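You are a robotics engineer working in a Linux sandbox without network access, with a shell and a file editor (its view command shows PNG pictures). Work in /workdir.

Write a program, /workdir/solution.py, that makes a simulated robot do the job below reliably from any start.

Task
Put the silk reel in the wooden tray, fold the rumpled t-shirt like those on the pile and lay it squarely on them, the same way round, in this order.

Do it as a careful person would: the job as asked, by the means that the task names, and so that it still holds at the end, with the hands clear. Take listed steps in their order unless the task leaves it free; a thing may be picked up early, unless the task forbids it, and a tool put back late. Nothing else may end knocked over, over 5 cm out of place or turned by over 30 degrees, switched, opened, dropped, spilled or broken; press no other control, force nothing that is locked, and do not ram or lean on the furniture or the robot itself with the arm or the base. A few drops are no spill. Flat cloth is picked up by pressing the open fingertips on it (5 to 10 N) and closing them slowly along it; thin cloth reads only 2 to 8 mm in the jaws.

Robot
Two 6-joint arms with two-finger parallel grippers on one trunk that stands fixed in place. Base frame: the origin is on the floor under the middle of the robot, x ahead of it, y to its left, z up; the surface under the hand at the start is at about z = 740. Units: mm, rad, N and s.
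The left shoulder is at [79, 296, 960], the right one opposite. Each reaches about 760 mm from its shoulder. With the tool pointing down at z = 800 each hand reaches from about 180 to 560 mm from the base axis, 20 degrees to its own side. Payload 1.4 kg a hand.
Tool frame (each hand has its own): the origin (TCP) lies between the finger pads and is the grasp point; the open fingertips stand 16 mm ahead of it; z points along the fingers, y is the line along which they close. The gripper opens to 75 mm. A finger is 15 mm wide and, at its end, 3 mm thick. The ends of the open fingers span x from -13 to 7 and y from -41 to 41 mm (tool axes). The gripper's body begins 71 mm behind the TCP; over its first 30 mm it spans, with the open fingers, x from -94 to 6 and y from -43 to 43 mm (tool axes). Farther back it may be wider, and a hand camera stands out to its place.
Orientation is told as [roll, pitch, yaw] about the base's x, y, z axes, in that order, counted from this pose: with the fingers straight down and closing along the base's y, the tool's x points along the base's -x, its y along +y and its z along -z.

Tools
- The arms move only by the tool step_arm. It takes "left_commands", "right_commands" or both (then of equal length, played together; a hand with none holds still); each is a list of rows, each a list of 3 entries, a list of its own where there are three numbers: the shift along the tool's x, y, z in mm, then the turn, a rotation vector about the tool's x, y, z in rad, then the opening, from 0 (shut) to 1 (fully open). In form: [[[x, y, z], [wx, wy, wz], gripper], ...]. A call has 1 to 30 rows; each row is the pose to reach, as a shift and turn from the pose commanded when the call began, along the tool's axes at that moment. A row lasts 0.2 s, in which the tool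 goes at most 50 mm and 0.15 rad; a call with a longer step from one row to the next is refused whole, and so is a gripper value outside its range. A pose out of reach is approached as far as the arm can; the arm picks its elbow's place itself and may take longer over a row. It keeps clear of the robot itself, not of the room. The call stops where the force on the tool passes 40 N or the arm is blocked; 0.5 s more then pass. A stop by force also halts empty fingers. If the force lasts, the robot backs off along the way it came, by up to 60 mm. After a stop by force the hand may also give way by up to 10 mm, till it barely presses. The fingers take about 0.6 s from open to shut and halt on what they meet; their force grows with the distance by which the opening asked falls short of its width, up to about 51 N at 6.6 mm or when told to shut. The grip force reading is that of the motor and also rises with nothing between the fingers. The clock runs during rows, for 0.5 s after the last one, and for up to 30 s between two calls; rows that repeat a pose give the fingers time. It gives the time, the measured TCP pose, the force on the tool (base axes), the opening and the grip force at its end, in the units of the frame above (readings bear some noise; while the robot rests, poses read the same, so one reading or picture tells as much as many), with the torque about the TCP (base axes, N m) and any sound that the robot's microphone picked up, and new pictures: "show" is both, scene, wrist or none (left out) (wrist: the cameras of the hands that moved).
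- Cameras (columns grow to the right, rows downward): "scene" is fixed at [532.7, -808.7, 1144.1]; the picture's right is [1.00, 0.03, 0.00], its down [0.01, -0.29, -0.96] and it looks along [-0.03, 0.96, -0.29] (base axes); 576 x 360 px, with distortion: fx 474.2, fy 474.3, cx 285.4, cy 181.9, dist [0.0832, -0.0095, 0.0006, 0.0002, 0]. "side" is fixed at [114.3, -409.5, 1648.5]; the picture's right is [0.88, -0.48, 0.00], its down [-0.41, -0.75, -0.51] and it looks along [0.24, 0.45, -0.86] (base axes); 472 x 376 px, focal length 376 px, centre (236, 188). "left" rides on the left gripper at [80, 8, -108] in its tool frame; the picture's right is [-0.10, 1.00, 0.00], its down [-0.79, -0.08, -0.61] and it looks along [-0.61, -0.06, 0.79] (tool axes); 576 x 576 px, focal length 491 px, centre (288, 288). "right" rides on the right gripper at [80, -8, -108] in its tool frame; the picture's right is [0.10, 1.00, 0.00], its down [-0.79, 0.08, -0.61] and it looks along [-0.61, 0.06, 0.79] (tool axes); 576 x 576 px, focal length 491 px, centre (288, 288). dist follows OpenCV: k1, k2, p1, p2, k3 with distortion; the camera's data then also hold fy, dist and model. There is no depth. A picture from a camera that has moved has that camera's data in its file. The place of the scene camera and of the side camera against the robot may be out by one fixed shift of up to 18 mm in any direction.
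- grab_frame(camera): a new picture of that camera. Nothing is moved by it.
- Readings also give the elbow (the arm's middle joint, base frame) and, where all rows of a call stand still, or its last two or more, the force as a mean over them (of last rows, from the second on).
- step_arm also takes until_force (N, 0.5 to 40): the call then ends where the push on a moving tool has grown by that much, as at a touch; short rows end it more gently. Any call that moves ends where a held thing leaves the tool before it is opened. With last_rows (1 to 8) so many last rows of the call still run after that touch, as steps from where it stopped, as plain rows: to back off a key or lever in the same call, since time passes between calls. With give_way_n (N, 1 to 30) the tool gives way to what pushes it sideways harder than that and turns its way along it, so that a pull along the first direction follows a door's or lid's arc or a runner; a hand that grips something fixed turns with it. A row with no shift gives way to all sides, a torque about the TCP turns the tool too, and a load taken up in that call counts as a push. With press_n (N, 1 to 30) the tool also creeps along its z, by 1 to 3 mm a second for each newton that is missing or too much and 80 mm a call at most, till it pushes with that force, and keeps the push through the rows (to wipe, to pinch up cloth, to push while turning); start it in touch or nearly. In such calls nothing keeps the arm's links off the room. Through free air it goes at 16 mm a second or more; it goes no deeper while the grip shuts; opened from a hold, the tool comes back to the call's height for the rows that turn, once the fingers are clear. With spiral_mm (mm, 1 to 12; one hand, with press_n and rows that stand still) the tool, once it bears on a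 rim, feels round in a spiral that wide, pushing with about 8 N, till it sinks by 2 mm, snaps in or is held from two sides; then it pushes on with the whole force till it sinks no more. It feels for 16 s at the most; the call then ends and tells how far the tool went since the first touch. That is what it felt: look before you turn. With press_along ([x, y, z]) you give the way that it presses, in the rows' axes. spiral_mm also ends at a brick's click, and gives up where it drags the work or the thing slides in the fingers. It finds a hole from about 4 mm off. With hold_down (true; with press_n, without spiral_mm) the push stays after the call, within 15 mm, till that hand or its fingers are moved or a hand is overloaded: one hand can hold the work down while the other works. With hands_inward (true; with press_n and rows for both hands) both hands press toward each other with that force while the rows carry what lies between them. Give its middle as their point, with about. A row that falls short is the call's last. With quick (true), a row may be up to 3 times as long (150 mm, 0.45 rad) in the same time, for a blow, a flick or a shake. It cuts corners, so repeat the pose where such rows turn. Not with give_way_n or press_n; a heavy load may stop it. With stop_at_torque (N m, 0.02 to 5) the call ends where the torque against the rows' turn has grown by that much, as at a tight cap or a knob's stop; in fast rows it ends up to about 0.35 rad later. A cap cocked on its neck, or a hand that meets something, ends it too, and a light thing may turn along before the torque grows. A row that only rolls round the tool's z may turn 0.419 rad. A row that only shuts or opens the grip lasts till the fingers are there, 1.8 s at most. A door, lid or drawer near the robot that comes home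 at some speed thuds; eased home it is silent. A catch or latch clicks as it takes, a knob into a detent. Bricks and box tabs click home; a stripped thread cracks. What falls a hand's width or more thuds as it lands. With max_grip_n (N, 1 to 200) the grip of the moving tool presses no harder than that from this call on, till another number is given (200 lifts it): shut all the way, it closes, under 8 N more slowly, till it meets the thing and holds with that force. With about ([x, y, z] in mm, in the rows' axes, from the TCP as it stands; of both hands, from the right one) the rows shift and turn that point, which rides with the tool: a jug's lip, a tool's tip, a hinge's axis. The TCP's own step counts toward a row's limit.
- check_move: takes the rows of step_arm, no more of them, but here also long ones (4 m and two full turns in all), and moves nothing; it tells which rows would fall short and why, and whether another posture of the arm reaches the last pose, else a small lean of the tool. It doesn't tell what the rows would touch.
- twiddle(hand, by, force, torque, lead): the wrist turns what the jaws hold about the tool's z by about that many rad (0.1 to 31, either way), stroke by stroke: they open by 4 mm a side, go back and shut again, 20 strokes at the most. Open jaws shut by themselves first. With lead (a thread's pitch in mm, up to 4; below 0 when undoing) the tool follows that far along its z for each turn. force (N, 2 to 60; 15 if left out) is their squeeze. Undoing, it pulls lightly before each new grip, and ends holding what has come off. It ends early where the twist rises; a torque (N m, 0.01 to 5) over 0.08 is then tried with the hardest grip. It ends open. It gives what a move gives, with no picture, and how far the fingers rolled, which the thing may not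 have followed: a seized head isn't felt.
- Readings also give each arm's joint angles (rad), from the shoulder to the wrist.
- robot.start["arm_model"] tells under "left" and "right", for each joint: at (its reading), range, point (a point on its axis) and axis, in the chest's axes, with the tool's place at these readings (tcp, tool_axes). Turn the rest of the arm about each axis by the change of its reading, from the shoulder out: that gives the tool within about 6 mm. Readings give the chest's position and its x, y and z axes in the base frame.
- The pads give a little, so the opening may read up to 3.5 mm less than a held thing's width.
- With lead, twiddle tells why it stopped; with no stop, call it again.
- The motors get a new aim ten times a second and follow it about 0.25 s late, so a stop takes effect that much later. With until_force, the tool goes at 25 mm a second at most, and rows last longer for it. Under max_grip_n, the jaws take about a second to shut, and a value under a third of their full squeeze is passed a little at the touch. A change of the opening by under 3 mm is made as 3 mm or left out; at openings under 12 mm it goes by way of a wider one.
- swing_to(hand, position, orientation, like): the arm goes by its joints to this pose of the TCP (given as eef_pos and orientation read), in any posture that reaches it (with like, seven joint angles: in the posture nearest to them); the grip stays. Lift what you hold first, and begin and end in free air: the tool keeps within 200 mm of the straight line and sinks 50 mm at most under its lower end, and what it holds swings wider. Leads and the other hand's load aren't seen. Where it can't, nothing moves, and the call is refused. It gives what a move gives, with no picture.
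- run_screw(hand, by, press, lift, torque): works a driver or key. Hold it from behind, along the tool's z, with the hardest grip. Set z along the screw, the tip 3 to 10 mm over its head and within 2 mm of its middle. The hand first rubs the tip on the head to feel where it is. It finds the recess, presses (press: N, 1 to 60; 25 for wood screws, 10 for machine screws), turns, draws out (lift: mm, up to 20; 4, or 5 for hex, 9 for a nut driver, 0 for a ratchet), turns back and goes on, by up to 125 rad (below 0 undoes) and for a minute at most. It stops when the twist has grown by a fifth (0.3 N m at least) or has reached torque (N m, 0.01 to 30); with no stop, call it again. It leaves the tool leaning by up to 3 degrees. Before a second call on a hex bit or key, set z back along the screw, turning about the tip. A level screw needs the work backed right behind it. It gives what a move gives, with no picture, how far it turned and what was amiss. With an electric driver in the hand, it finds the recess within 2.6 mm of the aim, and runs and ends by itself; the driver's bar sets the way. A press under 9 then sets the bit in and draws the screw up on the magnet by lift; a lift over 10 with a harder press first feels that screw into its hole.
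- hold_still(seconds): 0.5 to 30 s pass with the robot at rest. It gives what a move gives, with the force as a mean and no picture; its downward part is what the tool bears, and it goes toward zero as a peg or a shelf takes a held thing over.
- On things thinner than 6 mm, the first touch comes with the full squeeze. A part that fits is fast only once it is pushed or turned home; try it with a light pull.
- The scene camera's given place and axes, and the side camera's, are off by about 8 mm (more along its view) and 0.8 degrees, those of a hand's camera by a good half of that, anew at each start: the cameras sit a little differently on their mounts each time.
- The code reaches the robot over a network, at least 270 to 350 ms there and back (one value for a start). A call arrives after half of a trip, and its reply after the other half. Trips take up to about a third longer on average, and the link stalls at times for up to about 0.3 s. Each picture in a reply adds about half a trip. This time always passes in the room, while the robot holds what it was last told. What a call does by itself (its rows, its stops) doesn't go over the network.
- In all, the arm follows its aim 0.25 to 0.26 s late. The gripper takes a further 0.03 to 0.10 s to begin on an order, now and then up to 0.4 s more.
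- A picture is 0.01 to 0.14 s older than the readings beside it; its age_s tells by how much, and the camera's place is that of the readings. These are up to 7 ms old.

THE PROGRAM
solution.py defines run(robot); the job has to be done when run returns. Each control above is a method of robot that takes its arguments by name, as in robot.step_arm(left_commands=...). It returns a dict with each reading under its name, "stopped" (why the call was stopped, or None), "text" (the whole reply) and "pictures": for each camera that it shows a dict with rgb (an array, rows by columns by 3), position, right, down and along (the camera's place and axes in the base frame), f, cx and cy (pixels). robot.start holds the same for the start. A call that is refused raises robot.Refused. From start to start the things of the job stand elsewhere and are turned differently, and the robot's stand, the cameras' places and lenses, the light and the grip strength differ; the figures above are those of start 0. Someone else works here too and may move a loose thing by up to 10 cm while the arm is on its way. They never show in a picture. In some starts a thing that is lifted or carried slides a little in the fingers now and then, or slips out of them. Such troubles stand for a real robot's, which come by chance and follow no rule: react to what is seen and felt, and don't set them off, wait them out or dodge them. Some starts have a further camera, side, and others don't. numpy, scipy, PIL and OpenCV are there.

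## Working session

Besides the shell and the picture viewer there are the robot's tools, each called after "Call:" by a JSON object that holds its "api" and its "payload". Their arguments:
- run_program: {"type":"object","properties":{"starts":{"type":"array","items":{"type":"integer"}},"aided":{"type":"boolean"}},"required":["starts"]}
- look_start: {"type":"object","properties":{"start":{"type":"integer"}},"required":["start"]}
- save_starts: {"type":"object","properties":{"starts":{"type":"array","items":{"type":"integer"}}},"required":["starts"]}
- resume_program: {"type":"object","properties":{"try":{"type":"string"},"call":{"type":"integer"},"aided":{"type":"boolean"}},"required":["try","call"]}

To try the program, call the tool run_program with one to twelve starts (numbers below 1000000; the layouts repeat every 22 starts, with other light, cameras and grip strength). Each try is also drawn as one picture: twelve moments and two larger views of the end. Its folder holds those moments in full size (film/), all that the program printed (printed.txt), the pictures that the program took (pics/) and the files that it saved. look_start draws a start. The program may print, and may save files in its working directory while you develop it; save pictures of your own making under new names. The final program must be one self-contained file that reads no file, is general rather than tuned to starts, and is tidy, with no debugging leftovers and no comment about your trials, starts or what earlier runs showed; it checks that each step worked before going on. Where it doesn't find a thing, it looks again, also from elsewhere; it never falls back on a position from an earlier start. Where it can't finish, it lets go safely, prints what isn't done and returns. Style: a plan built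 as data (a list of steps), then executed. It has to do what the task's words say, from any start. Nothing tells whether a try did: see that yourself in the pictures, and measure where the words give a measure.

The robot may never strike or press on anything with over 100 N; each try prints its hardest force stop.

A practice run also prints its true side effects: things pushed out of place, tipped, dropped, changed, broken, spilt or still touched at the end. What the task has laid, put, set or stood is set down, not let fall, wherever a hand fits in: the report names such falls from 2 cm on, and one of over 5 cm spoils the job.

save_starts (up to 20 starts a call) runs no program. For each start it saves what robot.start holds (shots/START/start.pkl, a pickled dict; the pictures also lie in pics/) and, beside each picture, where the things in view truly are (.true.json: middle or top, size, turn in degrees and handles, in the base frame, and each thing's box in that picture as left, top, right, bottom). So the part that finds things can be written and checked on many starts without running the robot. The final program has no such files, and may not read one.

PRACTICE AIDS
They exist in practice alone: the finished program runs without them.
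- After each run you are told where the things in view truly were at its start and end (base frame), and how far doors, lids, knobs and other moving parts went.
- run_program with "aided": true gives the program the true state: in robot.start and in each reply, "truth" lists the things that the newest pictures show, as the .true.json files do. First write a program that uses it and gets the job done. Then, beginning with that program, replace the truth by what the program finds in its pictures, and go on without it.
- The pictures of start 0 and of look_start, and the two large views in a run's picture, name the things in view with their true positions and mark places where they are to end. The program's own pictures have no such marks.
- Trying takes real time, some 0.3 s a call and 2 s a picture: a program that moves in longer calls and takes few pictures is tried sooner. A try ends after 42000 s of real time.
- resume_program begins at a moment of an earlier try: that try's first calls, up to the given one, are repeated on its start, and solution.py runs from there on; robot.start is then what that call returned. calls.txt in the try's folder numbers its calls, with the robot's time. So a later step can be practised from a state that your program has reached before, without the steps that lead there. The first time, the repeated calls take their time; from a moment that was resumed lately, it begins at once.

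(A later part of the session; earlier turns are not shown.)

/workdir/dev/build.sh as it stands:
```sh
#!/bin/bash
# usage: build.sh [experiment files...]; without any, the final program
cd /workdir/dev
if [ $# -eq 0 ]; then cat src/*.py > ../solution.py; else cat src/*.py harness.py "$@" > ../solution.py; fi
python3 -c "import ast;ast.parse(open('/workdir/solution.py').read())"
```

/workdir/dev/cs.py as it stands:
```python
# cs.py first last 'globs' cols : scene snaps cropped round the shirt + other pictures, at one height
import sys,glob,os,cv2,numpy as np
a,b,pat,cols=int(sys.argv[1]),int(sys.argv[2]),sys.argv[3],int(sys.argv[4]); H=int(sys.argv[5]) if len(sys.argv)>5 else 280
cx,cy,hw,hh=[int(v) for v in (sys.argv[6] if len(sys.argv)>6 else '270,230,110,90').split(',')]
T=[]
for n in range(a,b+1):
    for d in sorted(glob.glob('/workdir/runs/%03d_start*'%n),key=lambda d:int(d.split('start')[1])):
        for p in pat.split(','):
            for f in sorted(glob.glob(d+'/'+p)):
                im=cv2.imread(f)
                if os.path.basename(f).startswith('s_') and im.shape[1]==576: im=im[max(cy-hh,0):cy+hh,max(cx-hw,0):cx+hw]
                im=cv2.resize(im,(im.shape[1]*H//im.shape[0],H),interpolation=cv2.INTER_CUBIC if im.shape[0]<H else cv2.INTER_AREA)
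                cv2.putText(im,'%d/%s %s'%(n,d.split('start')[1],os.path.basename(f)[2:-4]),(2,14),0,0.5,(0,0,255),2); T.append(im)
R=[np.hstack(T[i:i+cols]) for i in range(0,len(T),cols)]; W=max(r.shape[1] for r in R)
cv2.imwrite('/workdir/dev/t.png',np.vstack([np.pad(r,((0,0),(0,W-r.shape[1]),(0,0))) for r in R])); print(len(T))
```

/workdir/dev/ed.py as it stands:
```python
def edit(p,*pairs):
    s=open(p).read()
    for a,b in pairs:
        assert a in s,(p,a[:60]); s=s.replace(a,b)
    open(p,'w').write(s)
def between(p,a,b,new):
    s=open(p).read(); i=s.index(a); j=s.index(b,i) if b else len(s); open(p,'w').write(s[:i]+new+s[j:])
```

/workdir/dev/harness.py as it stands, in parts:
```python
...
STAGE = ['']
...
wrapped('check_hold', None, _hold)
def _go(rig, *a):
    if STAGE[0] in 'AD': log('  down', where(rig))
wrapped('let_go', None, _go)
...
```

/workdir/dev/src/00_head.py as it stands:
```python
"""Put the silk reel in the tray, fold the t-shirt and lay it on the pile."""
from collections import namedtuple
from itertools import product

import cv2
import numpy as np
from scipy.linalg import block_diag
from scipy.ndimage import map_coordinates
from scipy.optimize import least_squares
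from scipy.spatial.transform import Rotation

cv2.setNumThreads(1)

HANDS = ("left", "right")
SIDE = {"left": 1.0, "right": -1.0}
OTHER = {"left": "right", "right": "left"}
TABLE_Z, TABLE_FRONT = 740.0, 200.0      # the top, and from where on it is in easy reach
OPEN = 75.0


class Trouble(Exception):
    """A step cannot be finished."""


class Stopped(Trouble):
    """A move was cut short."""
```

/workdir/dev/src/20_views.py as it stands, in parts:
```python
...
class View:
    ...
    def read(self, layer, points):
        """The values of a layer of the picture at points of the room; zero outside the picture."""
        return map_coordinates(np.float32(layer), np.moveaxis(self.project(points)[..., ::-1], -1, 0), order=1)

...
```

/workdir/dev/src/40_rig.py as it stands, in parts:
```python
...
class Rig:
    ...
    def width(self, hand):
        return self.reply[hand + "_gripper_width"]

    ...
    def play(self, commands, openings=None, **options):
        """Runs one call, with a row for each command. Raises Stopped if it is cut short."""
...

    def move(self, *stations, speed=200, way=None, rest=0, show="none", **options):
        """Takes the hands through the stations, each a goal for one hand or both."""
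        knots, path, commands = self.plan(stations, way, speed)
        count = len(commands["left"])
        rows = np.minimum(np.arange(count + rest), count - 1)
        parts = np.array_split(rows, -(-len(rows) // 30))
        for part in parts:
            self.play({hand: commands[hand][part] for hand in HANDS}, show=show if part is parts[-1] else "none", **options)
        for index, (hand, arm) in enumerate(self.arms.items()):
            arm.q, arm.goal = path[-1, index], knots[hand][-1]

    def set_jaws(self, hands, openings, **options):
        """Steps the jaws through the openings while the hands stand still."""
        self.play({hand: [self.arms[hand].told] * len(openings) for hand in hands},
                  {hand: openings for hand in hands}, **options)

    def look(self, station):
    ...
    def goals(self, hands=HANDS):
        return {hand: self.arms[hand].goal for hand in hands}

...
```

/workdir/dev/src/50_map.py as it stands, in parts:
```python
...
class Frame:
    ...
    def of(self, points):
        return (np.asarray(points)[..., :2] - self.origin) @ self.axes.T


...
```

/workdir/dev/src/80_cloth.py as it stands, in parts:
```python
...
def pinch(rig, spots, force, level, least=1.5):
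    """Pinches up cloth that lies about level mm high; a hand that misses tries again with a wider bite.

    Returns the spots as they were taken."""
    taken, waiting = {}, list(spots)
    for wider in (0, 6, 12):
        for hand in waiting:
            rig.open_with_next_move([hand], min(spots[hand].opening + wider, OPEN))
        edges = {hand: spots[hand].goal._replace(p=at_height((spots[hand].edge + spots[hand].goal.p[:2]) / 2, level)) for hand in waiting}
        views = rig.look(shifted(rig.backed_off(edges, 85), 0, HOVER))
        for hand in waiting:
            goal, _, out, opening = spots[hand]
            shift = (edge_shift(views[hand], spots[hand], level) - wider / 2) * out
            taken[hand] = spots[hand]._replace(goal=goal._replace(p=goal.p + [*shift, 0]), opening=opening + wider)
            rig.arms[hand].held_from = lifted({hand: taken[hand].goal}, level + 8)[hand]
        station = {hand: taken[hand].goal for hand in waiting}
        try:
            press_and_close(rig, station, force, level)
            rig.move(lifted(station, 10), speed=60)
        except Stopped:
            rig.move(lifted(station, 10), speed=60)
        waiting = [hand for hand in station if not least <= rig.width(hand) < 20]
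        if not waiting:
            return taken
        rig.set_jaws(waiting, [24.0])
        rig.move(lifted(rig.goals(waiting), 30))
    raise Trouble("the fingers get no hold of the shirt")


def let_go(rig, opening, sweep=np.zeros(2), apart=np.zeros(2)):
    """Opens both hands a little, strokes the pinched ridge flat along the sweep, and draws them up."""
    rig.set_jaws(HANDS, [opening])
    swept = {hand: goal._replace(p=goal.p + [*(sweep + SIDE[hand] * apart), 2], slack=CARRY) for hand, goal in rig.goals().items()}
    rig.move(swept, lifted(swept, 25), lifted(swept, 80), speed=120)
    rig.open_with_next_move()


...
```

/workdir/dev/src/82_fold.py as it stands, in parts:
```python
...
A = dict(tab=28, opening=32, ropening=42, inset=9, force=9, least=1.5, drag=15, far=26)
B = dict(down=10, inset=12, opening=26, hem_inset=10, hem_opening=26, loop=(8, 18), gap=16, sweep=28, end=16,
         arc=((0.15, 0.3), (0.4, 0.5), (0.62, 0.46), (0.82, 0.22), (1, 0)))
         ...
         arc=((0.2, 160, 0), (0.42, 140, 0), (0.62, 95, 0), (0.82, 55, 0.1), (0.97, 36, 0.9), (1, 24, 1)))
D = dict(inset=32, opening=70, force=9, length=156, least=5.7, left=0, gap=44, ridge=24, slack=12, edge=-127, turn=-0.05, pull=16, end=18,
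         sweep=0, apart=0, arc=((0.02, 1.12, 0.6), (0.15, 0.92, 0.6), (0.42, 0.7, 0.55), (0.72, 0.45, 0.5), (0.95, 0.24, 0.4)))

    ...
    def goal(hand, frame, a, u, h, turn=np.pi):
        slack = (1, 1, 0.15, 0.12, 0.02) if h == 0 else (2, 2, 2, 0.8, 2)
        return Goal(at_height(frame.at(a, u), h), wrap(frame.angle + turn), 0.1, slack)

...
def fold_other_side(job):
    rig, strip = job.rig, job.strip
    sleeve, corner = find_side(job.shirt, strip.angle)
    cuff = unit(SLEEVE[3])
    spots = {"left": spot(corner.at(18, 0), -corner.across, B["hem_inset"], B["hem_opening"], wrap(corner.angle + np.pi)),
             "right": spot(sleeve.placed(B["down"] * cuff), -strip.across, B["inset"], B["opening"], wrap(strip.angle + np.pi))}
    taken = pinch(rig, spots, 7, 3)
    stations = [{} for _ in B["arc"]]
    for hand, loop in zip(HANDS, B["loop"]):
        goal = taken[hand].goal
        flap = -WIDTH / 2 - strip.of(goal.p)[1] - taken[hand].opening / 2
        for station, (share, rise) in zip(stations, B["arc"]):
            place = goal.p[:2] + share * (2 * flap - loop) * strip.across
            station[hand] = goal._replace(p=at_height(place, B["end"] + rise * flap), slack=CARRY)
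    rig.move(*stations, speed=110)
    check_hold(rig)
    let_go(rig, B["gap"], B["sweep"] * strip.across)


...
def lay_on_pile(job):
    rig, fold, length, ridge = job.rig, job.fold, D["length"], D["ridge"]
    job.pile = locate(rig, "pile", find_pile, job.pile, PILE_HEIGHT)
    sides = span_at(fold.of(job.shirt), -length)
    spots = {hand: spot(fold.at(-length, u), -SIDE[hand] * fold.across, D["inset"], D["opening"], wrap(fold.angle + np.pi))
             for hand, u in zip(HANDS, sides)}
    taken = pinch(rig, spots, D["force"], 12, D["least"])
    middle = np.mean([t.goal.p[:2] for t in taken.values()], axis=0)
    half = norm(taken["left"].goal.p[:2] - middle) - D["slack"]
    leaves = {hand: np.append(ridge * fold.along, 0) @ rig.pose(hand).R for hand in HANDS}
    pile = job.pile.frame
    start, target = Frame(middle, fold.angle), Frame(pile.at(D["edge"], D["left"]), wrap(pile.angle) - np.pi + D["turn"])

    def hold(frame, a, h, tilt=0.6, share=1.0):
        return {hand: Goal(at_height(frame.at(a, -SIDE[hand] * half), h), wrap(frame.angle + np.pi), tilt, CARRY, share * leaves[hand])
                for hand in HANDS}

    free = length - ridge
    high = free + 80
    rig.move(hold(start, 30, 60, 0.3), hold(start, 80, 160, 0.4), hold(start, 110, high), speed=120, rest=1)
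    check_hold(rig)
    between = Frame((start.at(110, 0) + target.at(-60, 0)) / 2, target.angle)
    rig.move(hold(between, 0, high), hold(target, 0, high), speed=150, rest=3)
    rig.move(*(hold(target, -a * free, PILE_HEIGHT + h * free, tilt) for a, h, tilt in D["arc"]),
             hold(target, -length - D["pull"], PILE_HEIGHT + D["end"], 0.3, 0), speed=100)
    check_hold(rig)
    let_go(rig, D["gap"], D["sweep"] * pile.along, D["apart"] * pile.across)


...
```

View /workdir/dev/t.png

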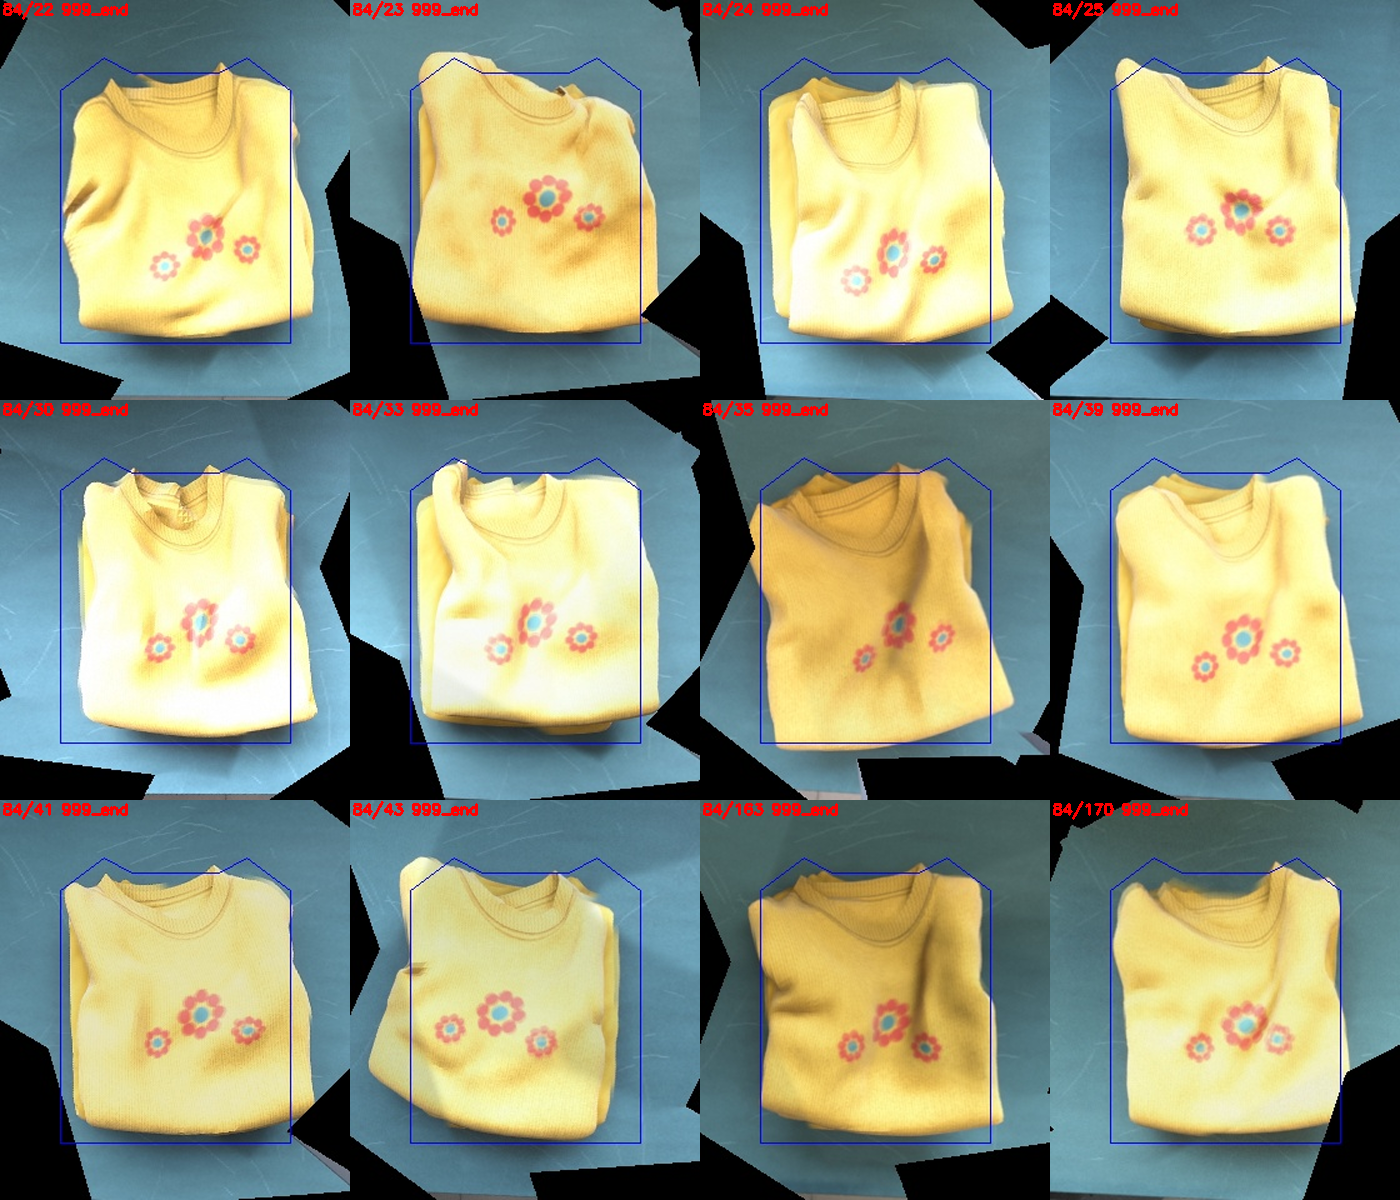

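```bash
cd /workdir/dev; awk '/^D t/,0' ../runs/084_start163/log.txt | grep -A6 ' down' | cut -c1-260; grep -h 'out of reach' ../runs/08[34]_start*/log.txt | cut -c1-200 | head; python3 cs.py 84 84 'o_*_c.jpg' 6 250; cp t.png t1.png;  python3 cs.py 84 84 'o_*_a.jpg' 12 170; python3 - <<'E'
import cv2,numpy as np
a,b=cv2.imread('t1.png'),cv2.imread('t.png'); b=cv2.resize(b,None,fx=a.shape[1]/b.shape[1],fy=a.shape[1]/b.shape[1],interpolation=cv2.INTER_AREA); cv2.imwrite('t.png',np.vstack([a,b]))
E
```

```text
  down l off[-14,-8,4] ang[1,50,-53] w8.0 r off[-4,13,-3] ang[2,24,3] w8.6
149 step_arm real 45 t 299.8 w 43.8 43.8  {'right hand out of reach, approached as far as the arm can': "row 1 (row 1: the arm can't take that pose from this posture; short by 0.0 mm and 0.052 rad)"}
#150 swing_to real 16 t 300.9 w 43.8 43.8  
#151 swing_to real 14 t 301.9 w 43.8 43.8  
  SAYS Could not lay it on the pile: right hand out of reach, approached as far as the arm can.
#152 step_arm real 16 t 303.2 w 64.0 43.8  
#153 step_arm real 17 t 304.5 w 64.0 63.7  
149 step_arm real 45 t 299.8 w 43.8 43.8  {'right hand out of reach, approached as far as the arm can': "row 1 (row 1: the arm can't take that pose from this posture; short by 0.0 mm and 0.052 rad)"}
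  SAYS Could not lay it on the pile: right hand out of reach, approached as far as the arm can.
12
12
```

View /workdir/dev/t.png

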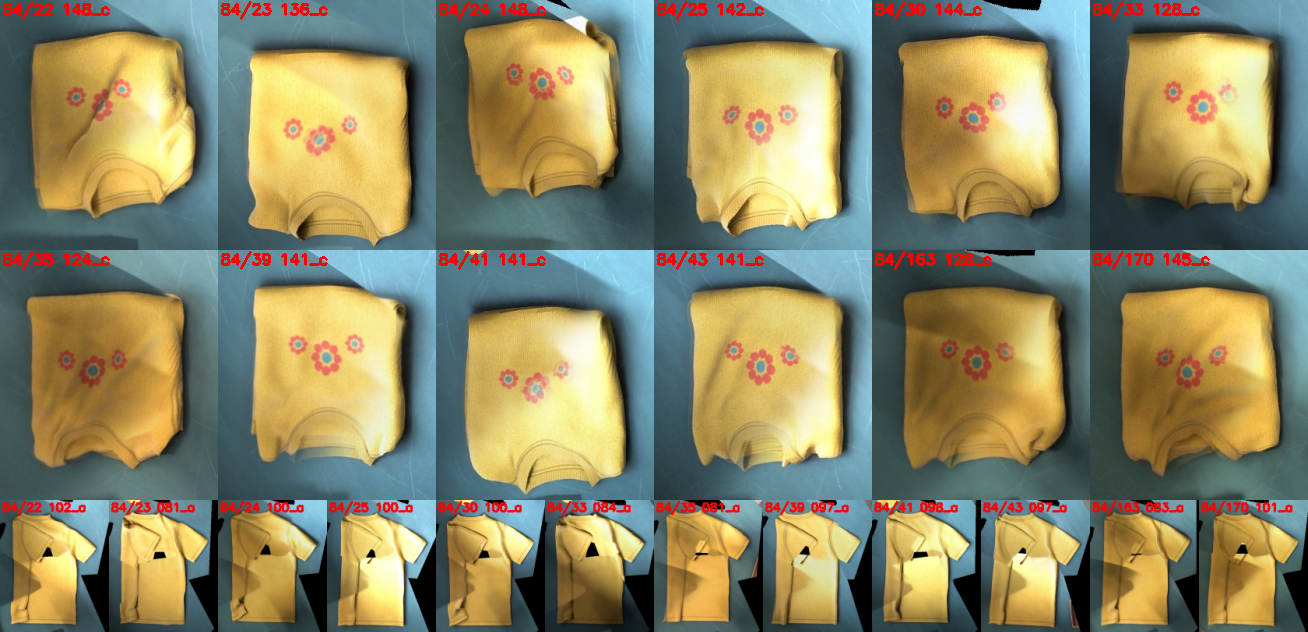

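```bash
cd /workdir/dev; for s in 22 24 30 33 23 41; do echo == $s; awk '/^A t/,/^D t/' ../runs/084_start$s/log.txt | grep -E 'seen|pinch|hanging|SAYS|stopped' | cut -c1-190; done; python3 - <<'E'
import cv2,glob,numpy as np
R=[]
for s in (22,24,30,33):
    d=f'/workdir/runs/084_start{s}/'
    fs=glob.glob(d+'o_*_a.jpg')+glob.glob(d+'p_*_Br.jpg')[-1:]+glob.glob(d+'o_*_b.jpg')
    ims=[cv2.imread(f) for f in fs]; R.append(np.hstack([cv2.resize(i,(int(i.shape[1]*330/i.shape[0]),330)) for i in ims]))
cv2.imwrite('/workdir/dev/t.png',np.vstack([np.hstack(R[:2]),np.hstack(R[2:])]))
E
```

```text
== 22
  pinch l-2 r-4 l off[0,-1,2] ang[-38,-16,0] w3.2 r off[-4,1,0] ang[-10,17,0] w2.9
  seen 4 area 108 a -230..210 [-149,100] [-152,98] [-209,101] [-122,103] sides [252,310,346,417] top 22 TRUE [[-229,-140],[-214,47],[117,-46],[67,-205],[194,10]]
  pinch l+2 r+8 l off[2,-3,-3] ang[54,5,-1] w2.2 r off[5,-1,5] ang[55,9,-1] w5.1
  seen 4 area 76 a -227..208 [-107,79] [-103,81] [-100,86] [-93,86] sides [187,428,142,418] top 38 TRUE [[-229,-52],[-216,21],[113,-64],[62,10],[192,-7]]
  pinch l-4 r-8 l off[2,-5,-2] ang[-120,-5,4] w2.9 r off[-7,2,-1] ang[67,10,3] w4.2
  hanging 136 aside -2 l off[-2,1,-4] ang[-119,1,19] w2.6 r off[-2,2,-1] ang[57,7,3] w3.8 sides [188,349,128,341] top 190 TRUE [[221,-37],[233,39],[504,-53],[467,14],[557,-8]]
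  seen 4 area 41 a -115..115 [-83,93] [-110,99] [-108,102] [-92,101] sides [184,179,186,207] top 51 TRUE [[-85,-43],[-75,42],[-37,-40],[56,-34],[-105,-18]]
== 24
  pinch l-4 r-8 l off[0,-4,3] ang[-46,-11,-1] w4.8 r off[-4,-2,-2] ang[0,22,0] w2.7
  seen 4 area 111 a -224..217 [-154,93] [-154,96] [-215,95] [-148,103] sides [248,332,338,414] top 28 TRUE [[-230,-156],[-197,37],[116,-37],[84,-223],[193,9]]
  pinch l-2 r+12 l off[6,-2,-1] ang[55,5,-1] w2.7 r off[2,-1,-3] ang[56,5,-1] w2.0
  seen 4 area 74 a -221..216 [-98,77] [-97,80] [-93,81] [-89,86] sides [177,440,153,414] top 30 TRUE [[-229,-37],[-198,19],[113,-54],[81,50],[191,-10]]
  pinch l-14 r-6 l off[2,0,-2] ang[-103,11,2] w2.4 r off[-9,2,-6] ang[57,0,3] w3.1
  hanging 137 aside -21 l off[0,0,0] ang[-120,3,27] w2.4 r off[-3,1,-3] ang[56,3,-4] w3.1 sides [178,340,127,326] top 186 TRUE [[220,-27],[252,31],[508,-46],[450,43],[551,-9]]
  seen 4 area 38 a -88..140 [-87,92] [-94,100] [-90,100] [-83,102] sides [184,184,186,185] top 56 TRUE [[-76,-14],[-45,46],[-23,-38],[85,-34],[-89,-20]]
== 30
  pinch l-4 r-8 l off[1,-1,1] ang[-29,-4,0] w4.3 r off[-4,5,-3] ang[29,31,2] w3.6
  seen 4 area 110 a -235..204 [-146,91] [-145,98] [-201,102] [-155,110] sides [245,342,350,414] top 27 TRUE [[-233,-150],[-206,14],[111,-48],[107,-234],[190,6]]
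  pinch l+0 r+6 l off[5,-3,-1] ang[56,7,-2] w1.9 r off[4,1,1] ang[57,9,-1] w1.9
  seen 4 area 74 a -239..202 [-106,73] [-101,78] [-98,81] [-105,83] sides [191,398,181,413] top 28 TRUE [[-243,-81],[-208,-1],[105,-72],[86,32],[185,-23]]
  pinch l-10 r-8 l off[5,-8,-3] ang[-136,0,3] w4.3 r off[-7,1,-4] ang[67,6,2] w4.6
  hanging 133 aside -1 l off[0,-1,-1] ang[-118,1,17] w4.0 r off[-3,2,-2] ang[58,4,2] w4.6 sides [189,324,138,331] top 188 TRUE [[223,-53],[257,22],[504,-59],[469,30],[556,-16]]
  seen 4 area 41 a -115..108 [-98,93] [-100,102] [-98,104] [-90,102] sides [180,202,186,211] top 41 TRUE [[-85,-58],[-51,26],[-49,-43],[13,3],[-117,-20]]
== 33
  pinch l-2 r-4 l off[-1,-2,1] ang[-34,-13,0] w4.0 r off[-2,4,-1] ang[42,36,1] w2.1
  seen 4 area 115 a -230..205 [-157,103] [-158,102] [-208,107] [-169,109] sides [255,335,341,409] top 29 TRUE [[-232,-154],[-212,37],[120,-30],[95,-232],[192,-2]]
  pinch l-0 r+0 l off[3,-3,-2] ang[56,5,-1] w2.3 r off[3,-3,1] ang[57,10,-1] w3.6
  seen 4 area 73 a -228..207 [-104,74] [-100,75] [-96,87] [-93,85] sides [179,433,150,410] top 29 TRUE [[-235,-55],[-213,13],[114,-53],[77,41],[188,-30]]
  pinch l+2 r-8 l off[5,-5,-1] ang[-116,7,2] w2.7 r off[-5,2,-1] ang[64,6,1] w4.2
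  hanging 117 aside 4 l off[1,0,-2] ang[-118,0,12] w2.5 r off[0,1,-1] ang[58,9,1] w4.0 sides [179,347,137,324] top 193 TRUE [[210,-32],[233,31],[513,-45],[454,25],[548,-36]]
  seen 4 area 40 a -106..118 [-90,100] [-95,101] [-97,99] [-98,95] sides [170,202,186,202] top 41 TRUE [[-88,-30],[-65,30],[-48,-26],[6,17],[-107,-25]]
== 23
  pinch l+2 r+0 l off[-1,0,2] ang[-21,-16,0] w4.8 r off[-2,7,2] ang[51,39,1] w2.0
  seen 4 area 114 a -232..211 [-148,101] [-152,104] [-203,107] [-164,100] sides [249,341,344,417] top 35 TRUE [[-222,-122],[-194,47],[130,-44],[111,-230],[209,-1]]
  pinch l+2 r-2 l off[1,-2,-3] ang[56,5,0] w1.4 r off[5,-2,2] ang[55,10,-2] w2.0
  pinch l+0 l off[3,-2,-3] ang[56,5,-1] w4.5
  seen 4 area 76 a -224..209 [-107,65] [-108,74] [-102,85] [-101,80] sides [177,406,167,417] top 35 TRUE [[-211,-42],[-196,9],[126,-66],[110,33],[205,-21]]
  pinch l+2 r-6 l off[6,-3,0] ang[-120,3,2] w3.4 r off[-5,2,-2] ang[63,6,2] w4.5
  hanging 126 aside -2 l off[0,-2,-1] ang[-119,1,9] w3.4 r off[-3,3,-3] ang[57,5,1] w2.8 sides [184,341,121,333] top 201 TRUE [[239,-31],[253,25],[514,-58],[488,25],[568,-21]]
  seen 4 area 47 a -151..96 [-105,95] [-108,102] [-105,102] [-102,99] sides [195,211,203,211] top 33 TRUE [[-74,-27],[-54,30],[-75,-30],[-42,12],[-138,-2]]
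== 41
  pinch l-2 r-2 l off[1,-4,2] ang[-36,9,-1] w2.6 r off[-3,7,-1] ang[16,33,1] w2.6
  seen 4 area 111 a -224..218 [-148,105] [-151,101] [-209,96] [-148,95] sides [251,330,324,411] top 25 TRUE [[-223,-139],[-209,39],[115,-51],[87,-219],[202,6]]
  pinch l+2 r-2 l off[4,-1,-2] ang[54,6,-1] w2.0 r off[4,0,3] ang[53,12,-1] w5.3
  seen 4 area 75 a -220..220 [-109,68] [-104,75] [-98,84] [-93,89] sides [175,411,165,412] top 27 TRUE [[-215,-46],[-211,5],[115,-59],[92,23],[200,0]]
  pinch l-2 r-6 l off[6,-6,0] ang[-123,1,2] w3.1 r off[-8,2,-2] ang[60,4,2] w5.3
  hanging 132 aside -14 l off[-1,-2,0] ang[-120,-1,10] w3.1 r off[-3,2,-2] ang[55,2,3] w5.1 sides [176,337,123,344] top 191 TRUE [[221,-37],[224,18],[490,-51],[478,18],[547,-5]]
  seen 4 area 42 a -143..86 [-101,97] [-103,104] [-99,104] [-93,100] sides [192,201,181,211] top 44 TRUE [[-104,-30],[-97,40],[-78,-29],[-31,11],[-143,-9]]
```

View /workdir/dev/t.png

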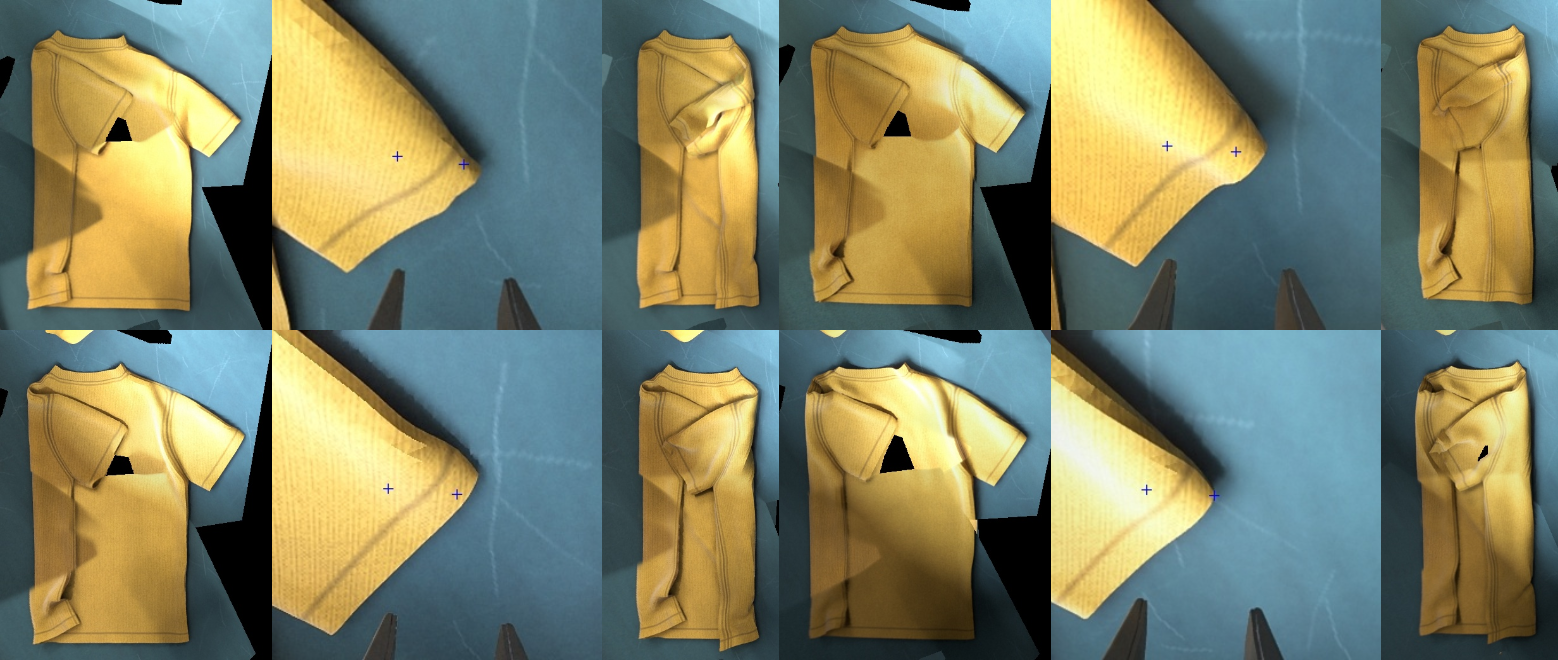

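```bash
cd /workdir/dev; python3 - <<'E'
from ed import *
f='src/82_fold.py'
edit(f,
('''    for hand, loop in zip(HANDS, B["loop"]):
''','''    lengthwise = strip.of(job.shirt)[:, 0]
    droop = np.clip((lengthwise.min() + lengthwise.max()) / 2 + B["tip"] - strip.of(sleeve.origin)[0], 0, 45)
    for hand, loop, ahead in zip(HANDS, B["loop"], (0, droop)):
'''),
('share * (2 * flap - loop) * strip.across','share * ((2 * flap - loop) * strip.across + ahead * strip.along)'),
('B = dict(down=10,','B = dict(tip=118, down=10,'),
('inset=32, opening=70, force=9, length=156, least=5.7, left=0, gap=44, ridge=24, slack=12, edge=-127, turn=-0.05, pull=16, end=18',
 'inset=28, opening=62, force=9, length=140, least=6.7, left=14, gap=46, ridge=23, slack=10, edge=-124, turn=-0.12, pull=10, end=28'),
('sweep=0, apart=0,','first=18, apart=16,'),
('''    let_go(rig, D["gap"], D["sweep"] * pile.along, D["apart"] * pile.across)
''','''    rig.set_jaws(HANDS, [D["first"]])
    rig.move({hand: goal._replace(p=goal.p + [*(SIDE[hand] * D["apart"] * pile.across), 0]) for hand, goal in rig.goals().items()},
             speed=25, jaws=D["gap"])
    let_go(rig, D["gap"])
'''))
edit('src/40_rig.py',
('''way=None, rest=0, show="none", **options):
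        """Takes the hands through the stations, each a goal for one hand or both."""''','''way=None, rest=0, show="none", jaws=None):
        """Takes the hands through the stations, each a goal for one hand or both; the jaws may open on the way."""'''),
('''        for part in parts:
            self.play({hand: commands[hand][part] for hand in HANDS}, show=show if part is parts[-1] else "none", **options)
''','''        widths = {hand: np.linspace(arm.opening, jaws or arm.opening, count) for hand, arm in self.arms.items()}
        for part in parts:
            self.play({hand: commands[hand][part] for hand in HANDS}, {hand: widths[hand][part] for hand in HANDS},
                      show=show if part is parts[-1] else "none")
'''),
('''    def set_jaws(self, hands, openings, **options):
        """Steps the jaws through the openings while the hands stand still."""
        self.play({hand: [self.arms[hand].told] * len(openings) for hand in hands},
                  {hand: openings for hand in hands}, **options)
''','''    def set_jaws(self, hands, openings):
        """Steps the jaws through the openings while the hands stand still."""
        with suppress(Stopped):
            self.play({hand: [self.arms[hand].told] * len(openings) for hand in hands}, {hand: openings for hand in hands})
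'''))
edit('src/00_head.py',('from itertools','from contextlib import suppress\nfrom itertools'))
edit('harness.py',("def _go(rig, *a):\n    if STAGE[0] in 'AD': log","def _go(rig, *a):\n    if STAGE[0] in 'A': log"))
s=open('x1.py').read().rsplit('PLANS = ',1)[0]+'''V1 = "D.update(inset=32, opening=70, slack=12, ridge=24, gap=54, apart=22)"
V2 = "D.update(length=152, end=20, apart=28)"
PLANS = {None: ("SRABCD", ""), **{s: ("SRABCD", V1) for s in (44, 55, 57, 61)}, **{s: ("SRABCD", V2) for s in (45, 46, 47, 185)}}
'''; open('x1.py','w').write(s)
E
grep -n "rig.move(.*until\|set_jaws(.*=" src/*; ./build.sh x1.py; timeout 500 python3 fake.py 13 >/dev/null; tail -22 /tmp/dry_start13/log.txt | cut -c1-160
```

```text
#262 step_arm real 0 t 0.0 w 24.0 24.0  
#264 step_arm real 0 t 0.0 w 24.0 24.0  
#266 step_arm real 0 t 0.0 w 74.0 74.0  
#268 step_arm real 0 t 0.0 w 74.0 74.0  
#270 step_arm real 0 t 0.0 w 74.0 74.0  
#271 step_arm real 0 t 0.0 w 74.0 74.0  
#272 step_arm real 0 t 0.0 w 6.2 6.2  
  pinch l off[-14,23,-46] ang[59,-17,5] w6.2 r off[-37,-19,-47] ang[26,9,0] w6.2
#274 step_arm real 0 t 0.0 w 6.2 6.2  
#275 step_arm real 0 t 0.0 w 24.0 24.0  
#277 step_arm real 0 t 0.0 w 24.0 24.0  
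  SAYS Could not lay it on the pile: the fingers get no hold of the shirt.
#278 step_arm real 0 t 0.0 w 44.0 24.0  
#279 step_arm real 0 t 0.0 w 44.0 44.0  
#281 step_arm real 0 t 0.0 w 44.0 44.0  
#283 step_arm real 0 t 0.0 w 75.0 75.0  
#285 step_arm real 0 t 0.0 w 75.0 75.0  
#287 step_arm real 0 t 0.0 w 75.0 75.0  
#288 grab_frame real 0 t None w None None  
  end sides [225,367,290,322] top 54 TRUE [[-16,574],[-144,352],[97,182],[113,620],[230,412]] box [[102,625],[-144,352],[86,176],[248,454]] pile [0,0]
  FAILED
#289 grab_frame real 0 t None w None None  
```

```bash
cd /workdir/dev; python3 - <<'E'
from ed import *
edit('src/80_cloth.py',
('    for wider in (0, 6, 12):\n','    for wider, wanted in ((0, least), (6, 0.85 * least), (12, 0.7 * least)):\n'),
('if not least <= rig.width(hand) < 20','if not wanted <= rig.width(hand) < 20'))
E
grep -n "6.2" fake.py; sed -i 's/6\.2/7.2/' fake.py; ./build.sh x1.py; timeout 500 python3 fake.py 13 >/dev/null; tail -16 /tmp/dry_start13/log.txt | cut -c1-160
```

```text
55:    R.thick=30;r=_carry(job);R.thick=6.2;where['reel']=job.reel.frame.origin;return r
57:    R.thick=30;_carry(job);R.thick=6.2;where['reel']=job.reel.frame.origin
58:g['carry_reel']=carry;R.thick=6.2;g['is_over_tray']=lambda *a:True
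  hold l off[-8,20,-4] ang[14,67,-78] w7.2 r off[0,1,-3] ang[-7,18,0] w7.2
#221 step_arm real 0 t 0.0 w 18.0 18.0  
#223 step_arm real 0 t 0.0 w 46.0 46.0  
#224 step_arm real 0 t 0.0 w 46.0 46.0  
#226 step_arm real 0 t 0.0 w 46.0 46.0  
#228 step_arm real 0 t 0.0 w 75.0 75.0  
#230 step_arm real 0 t 0.0 w 75.0 75.0  
  overhang [78,305]
  SAYS Did not manage to lay it on the pile.
#232 step_arm real 0 t 0.0 w 75.0 75.0  
#234 step_arm real 0 t 0.0 w 75.0 75.0  
#236 step_arm real 0 t 0.0 w 75.0 75.0  
#237 grab_frame real 0 t None w None None  
  end sides [225,367,290,322] top 54 TRUE [[-16,574],[-144,352],[97,182],[113,620],[230,412]] box [[102,625],[-144,352],[86,176],[248,454]] pile [0,0]
  FAILED
#238 grab_frame real 0 t None w None None  
```

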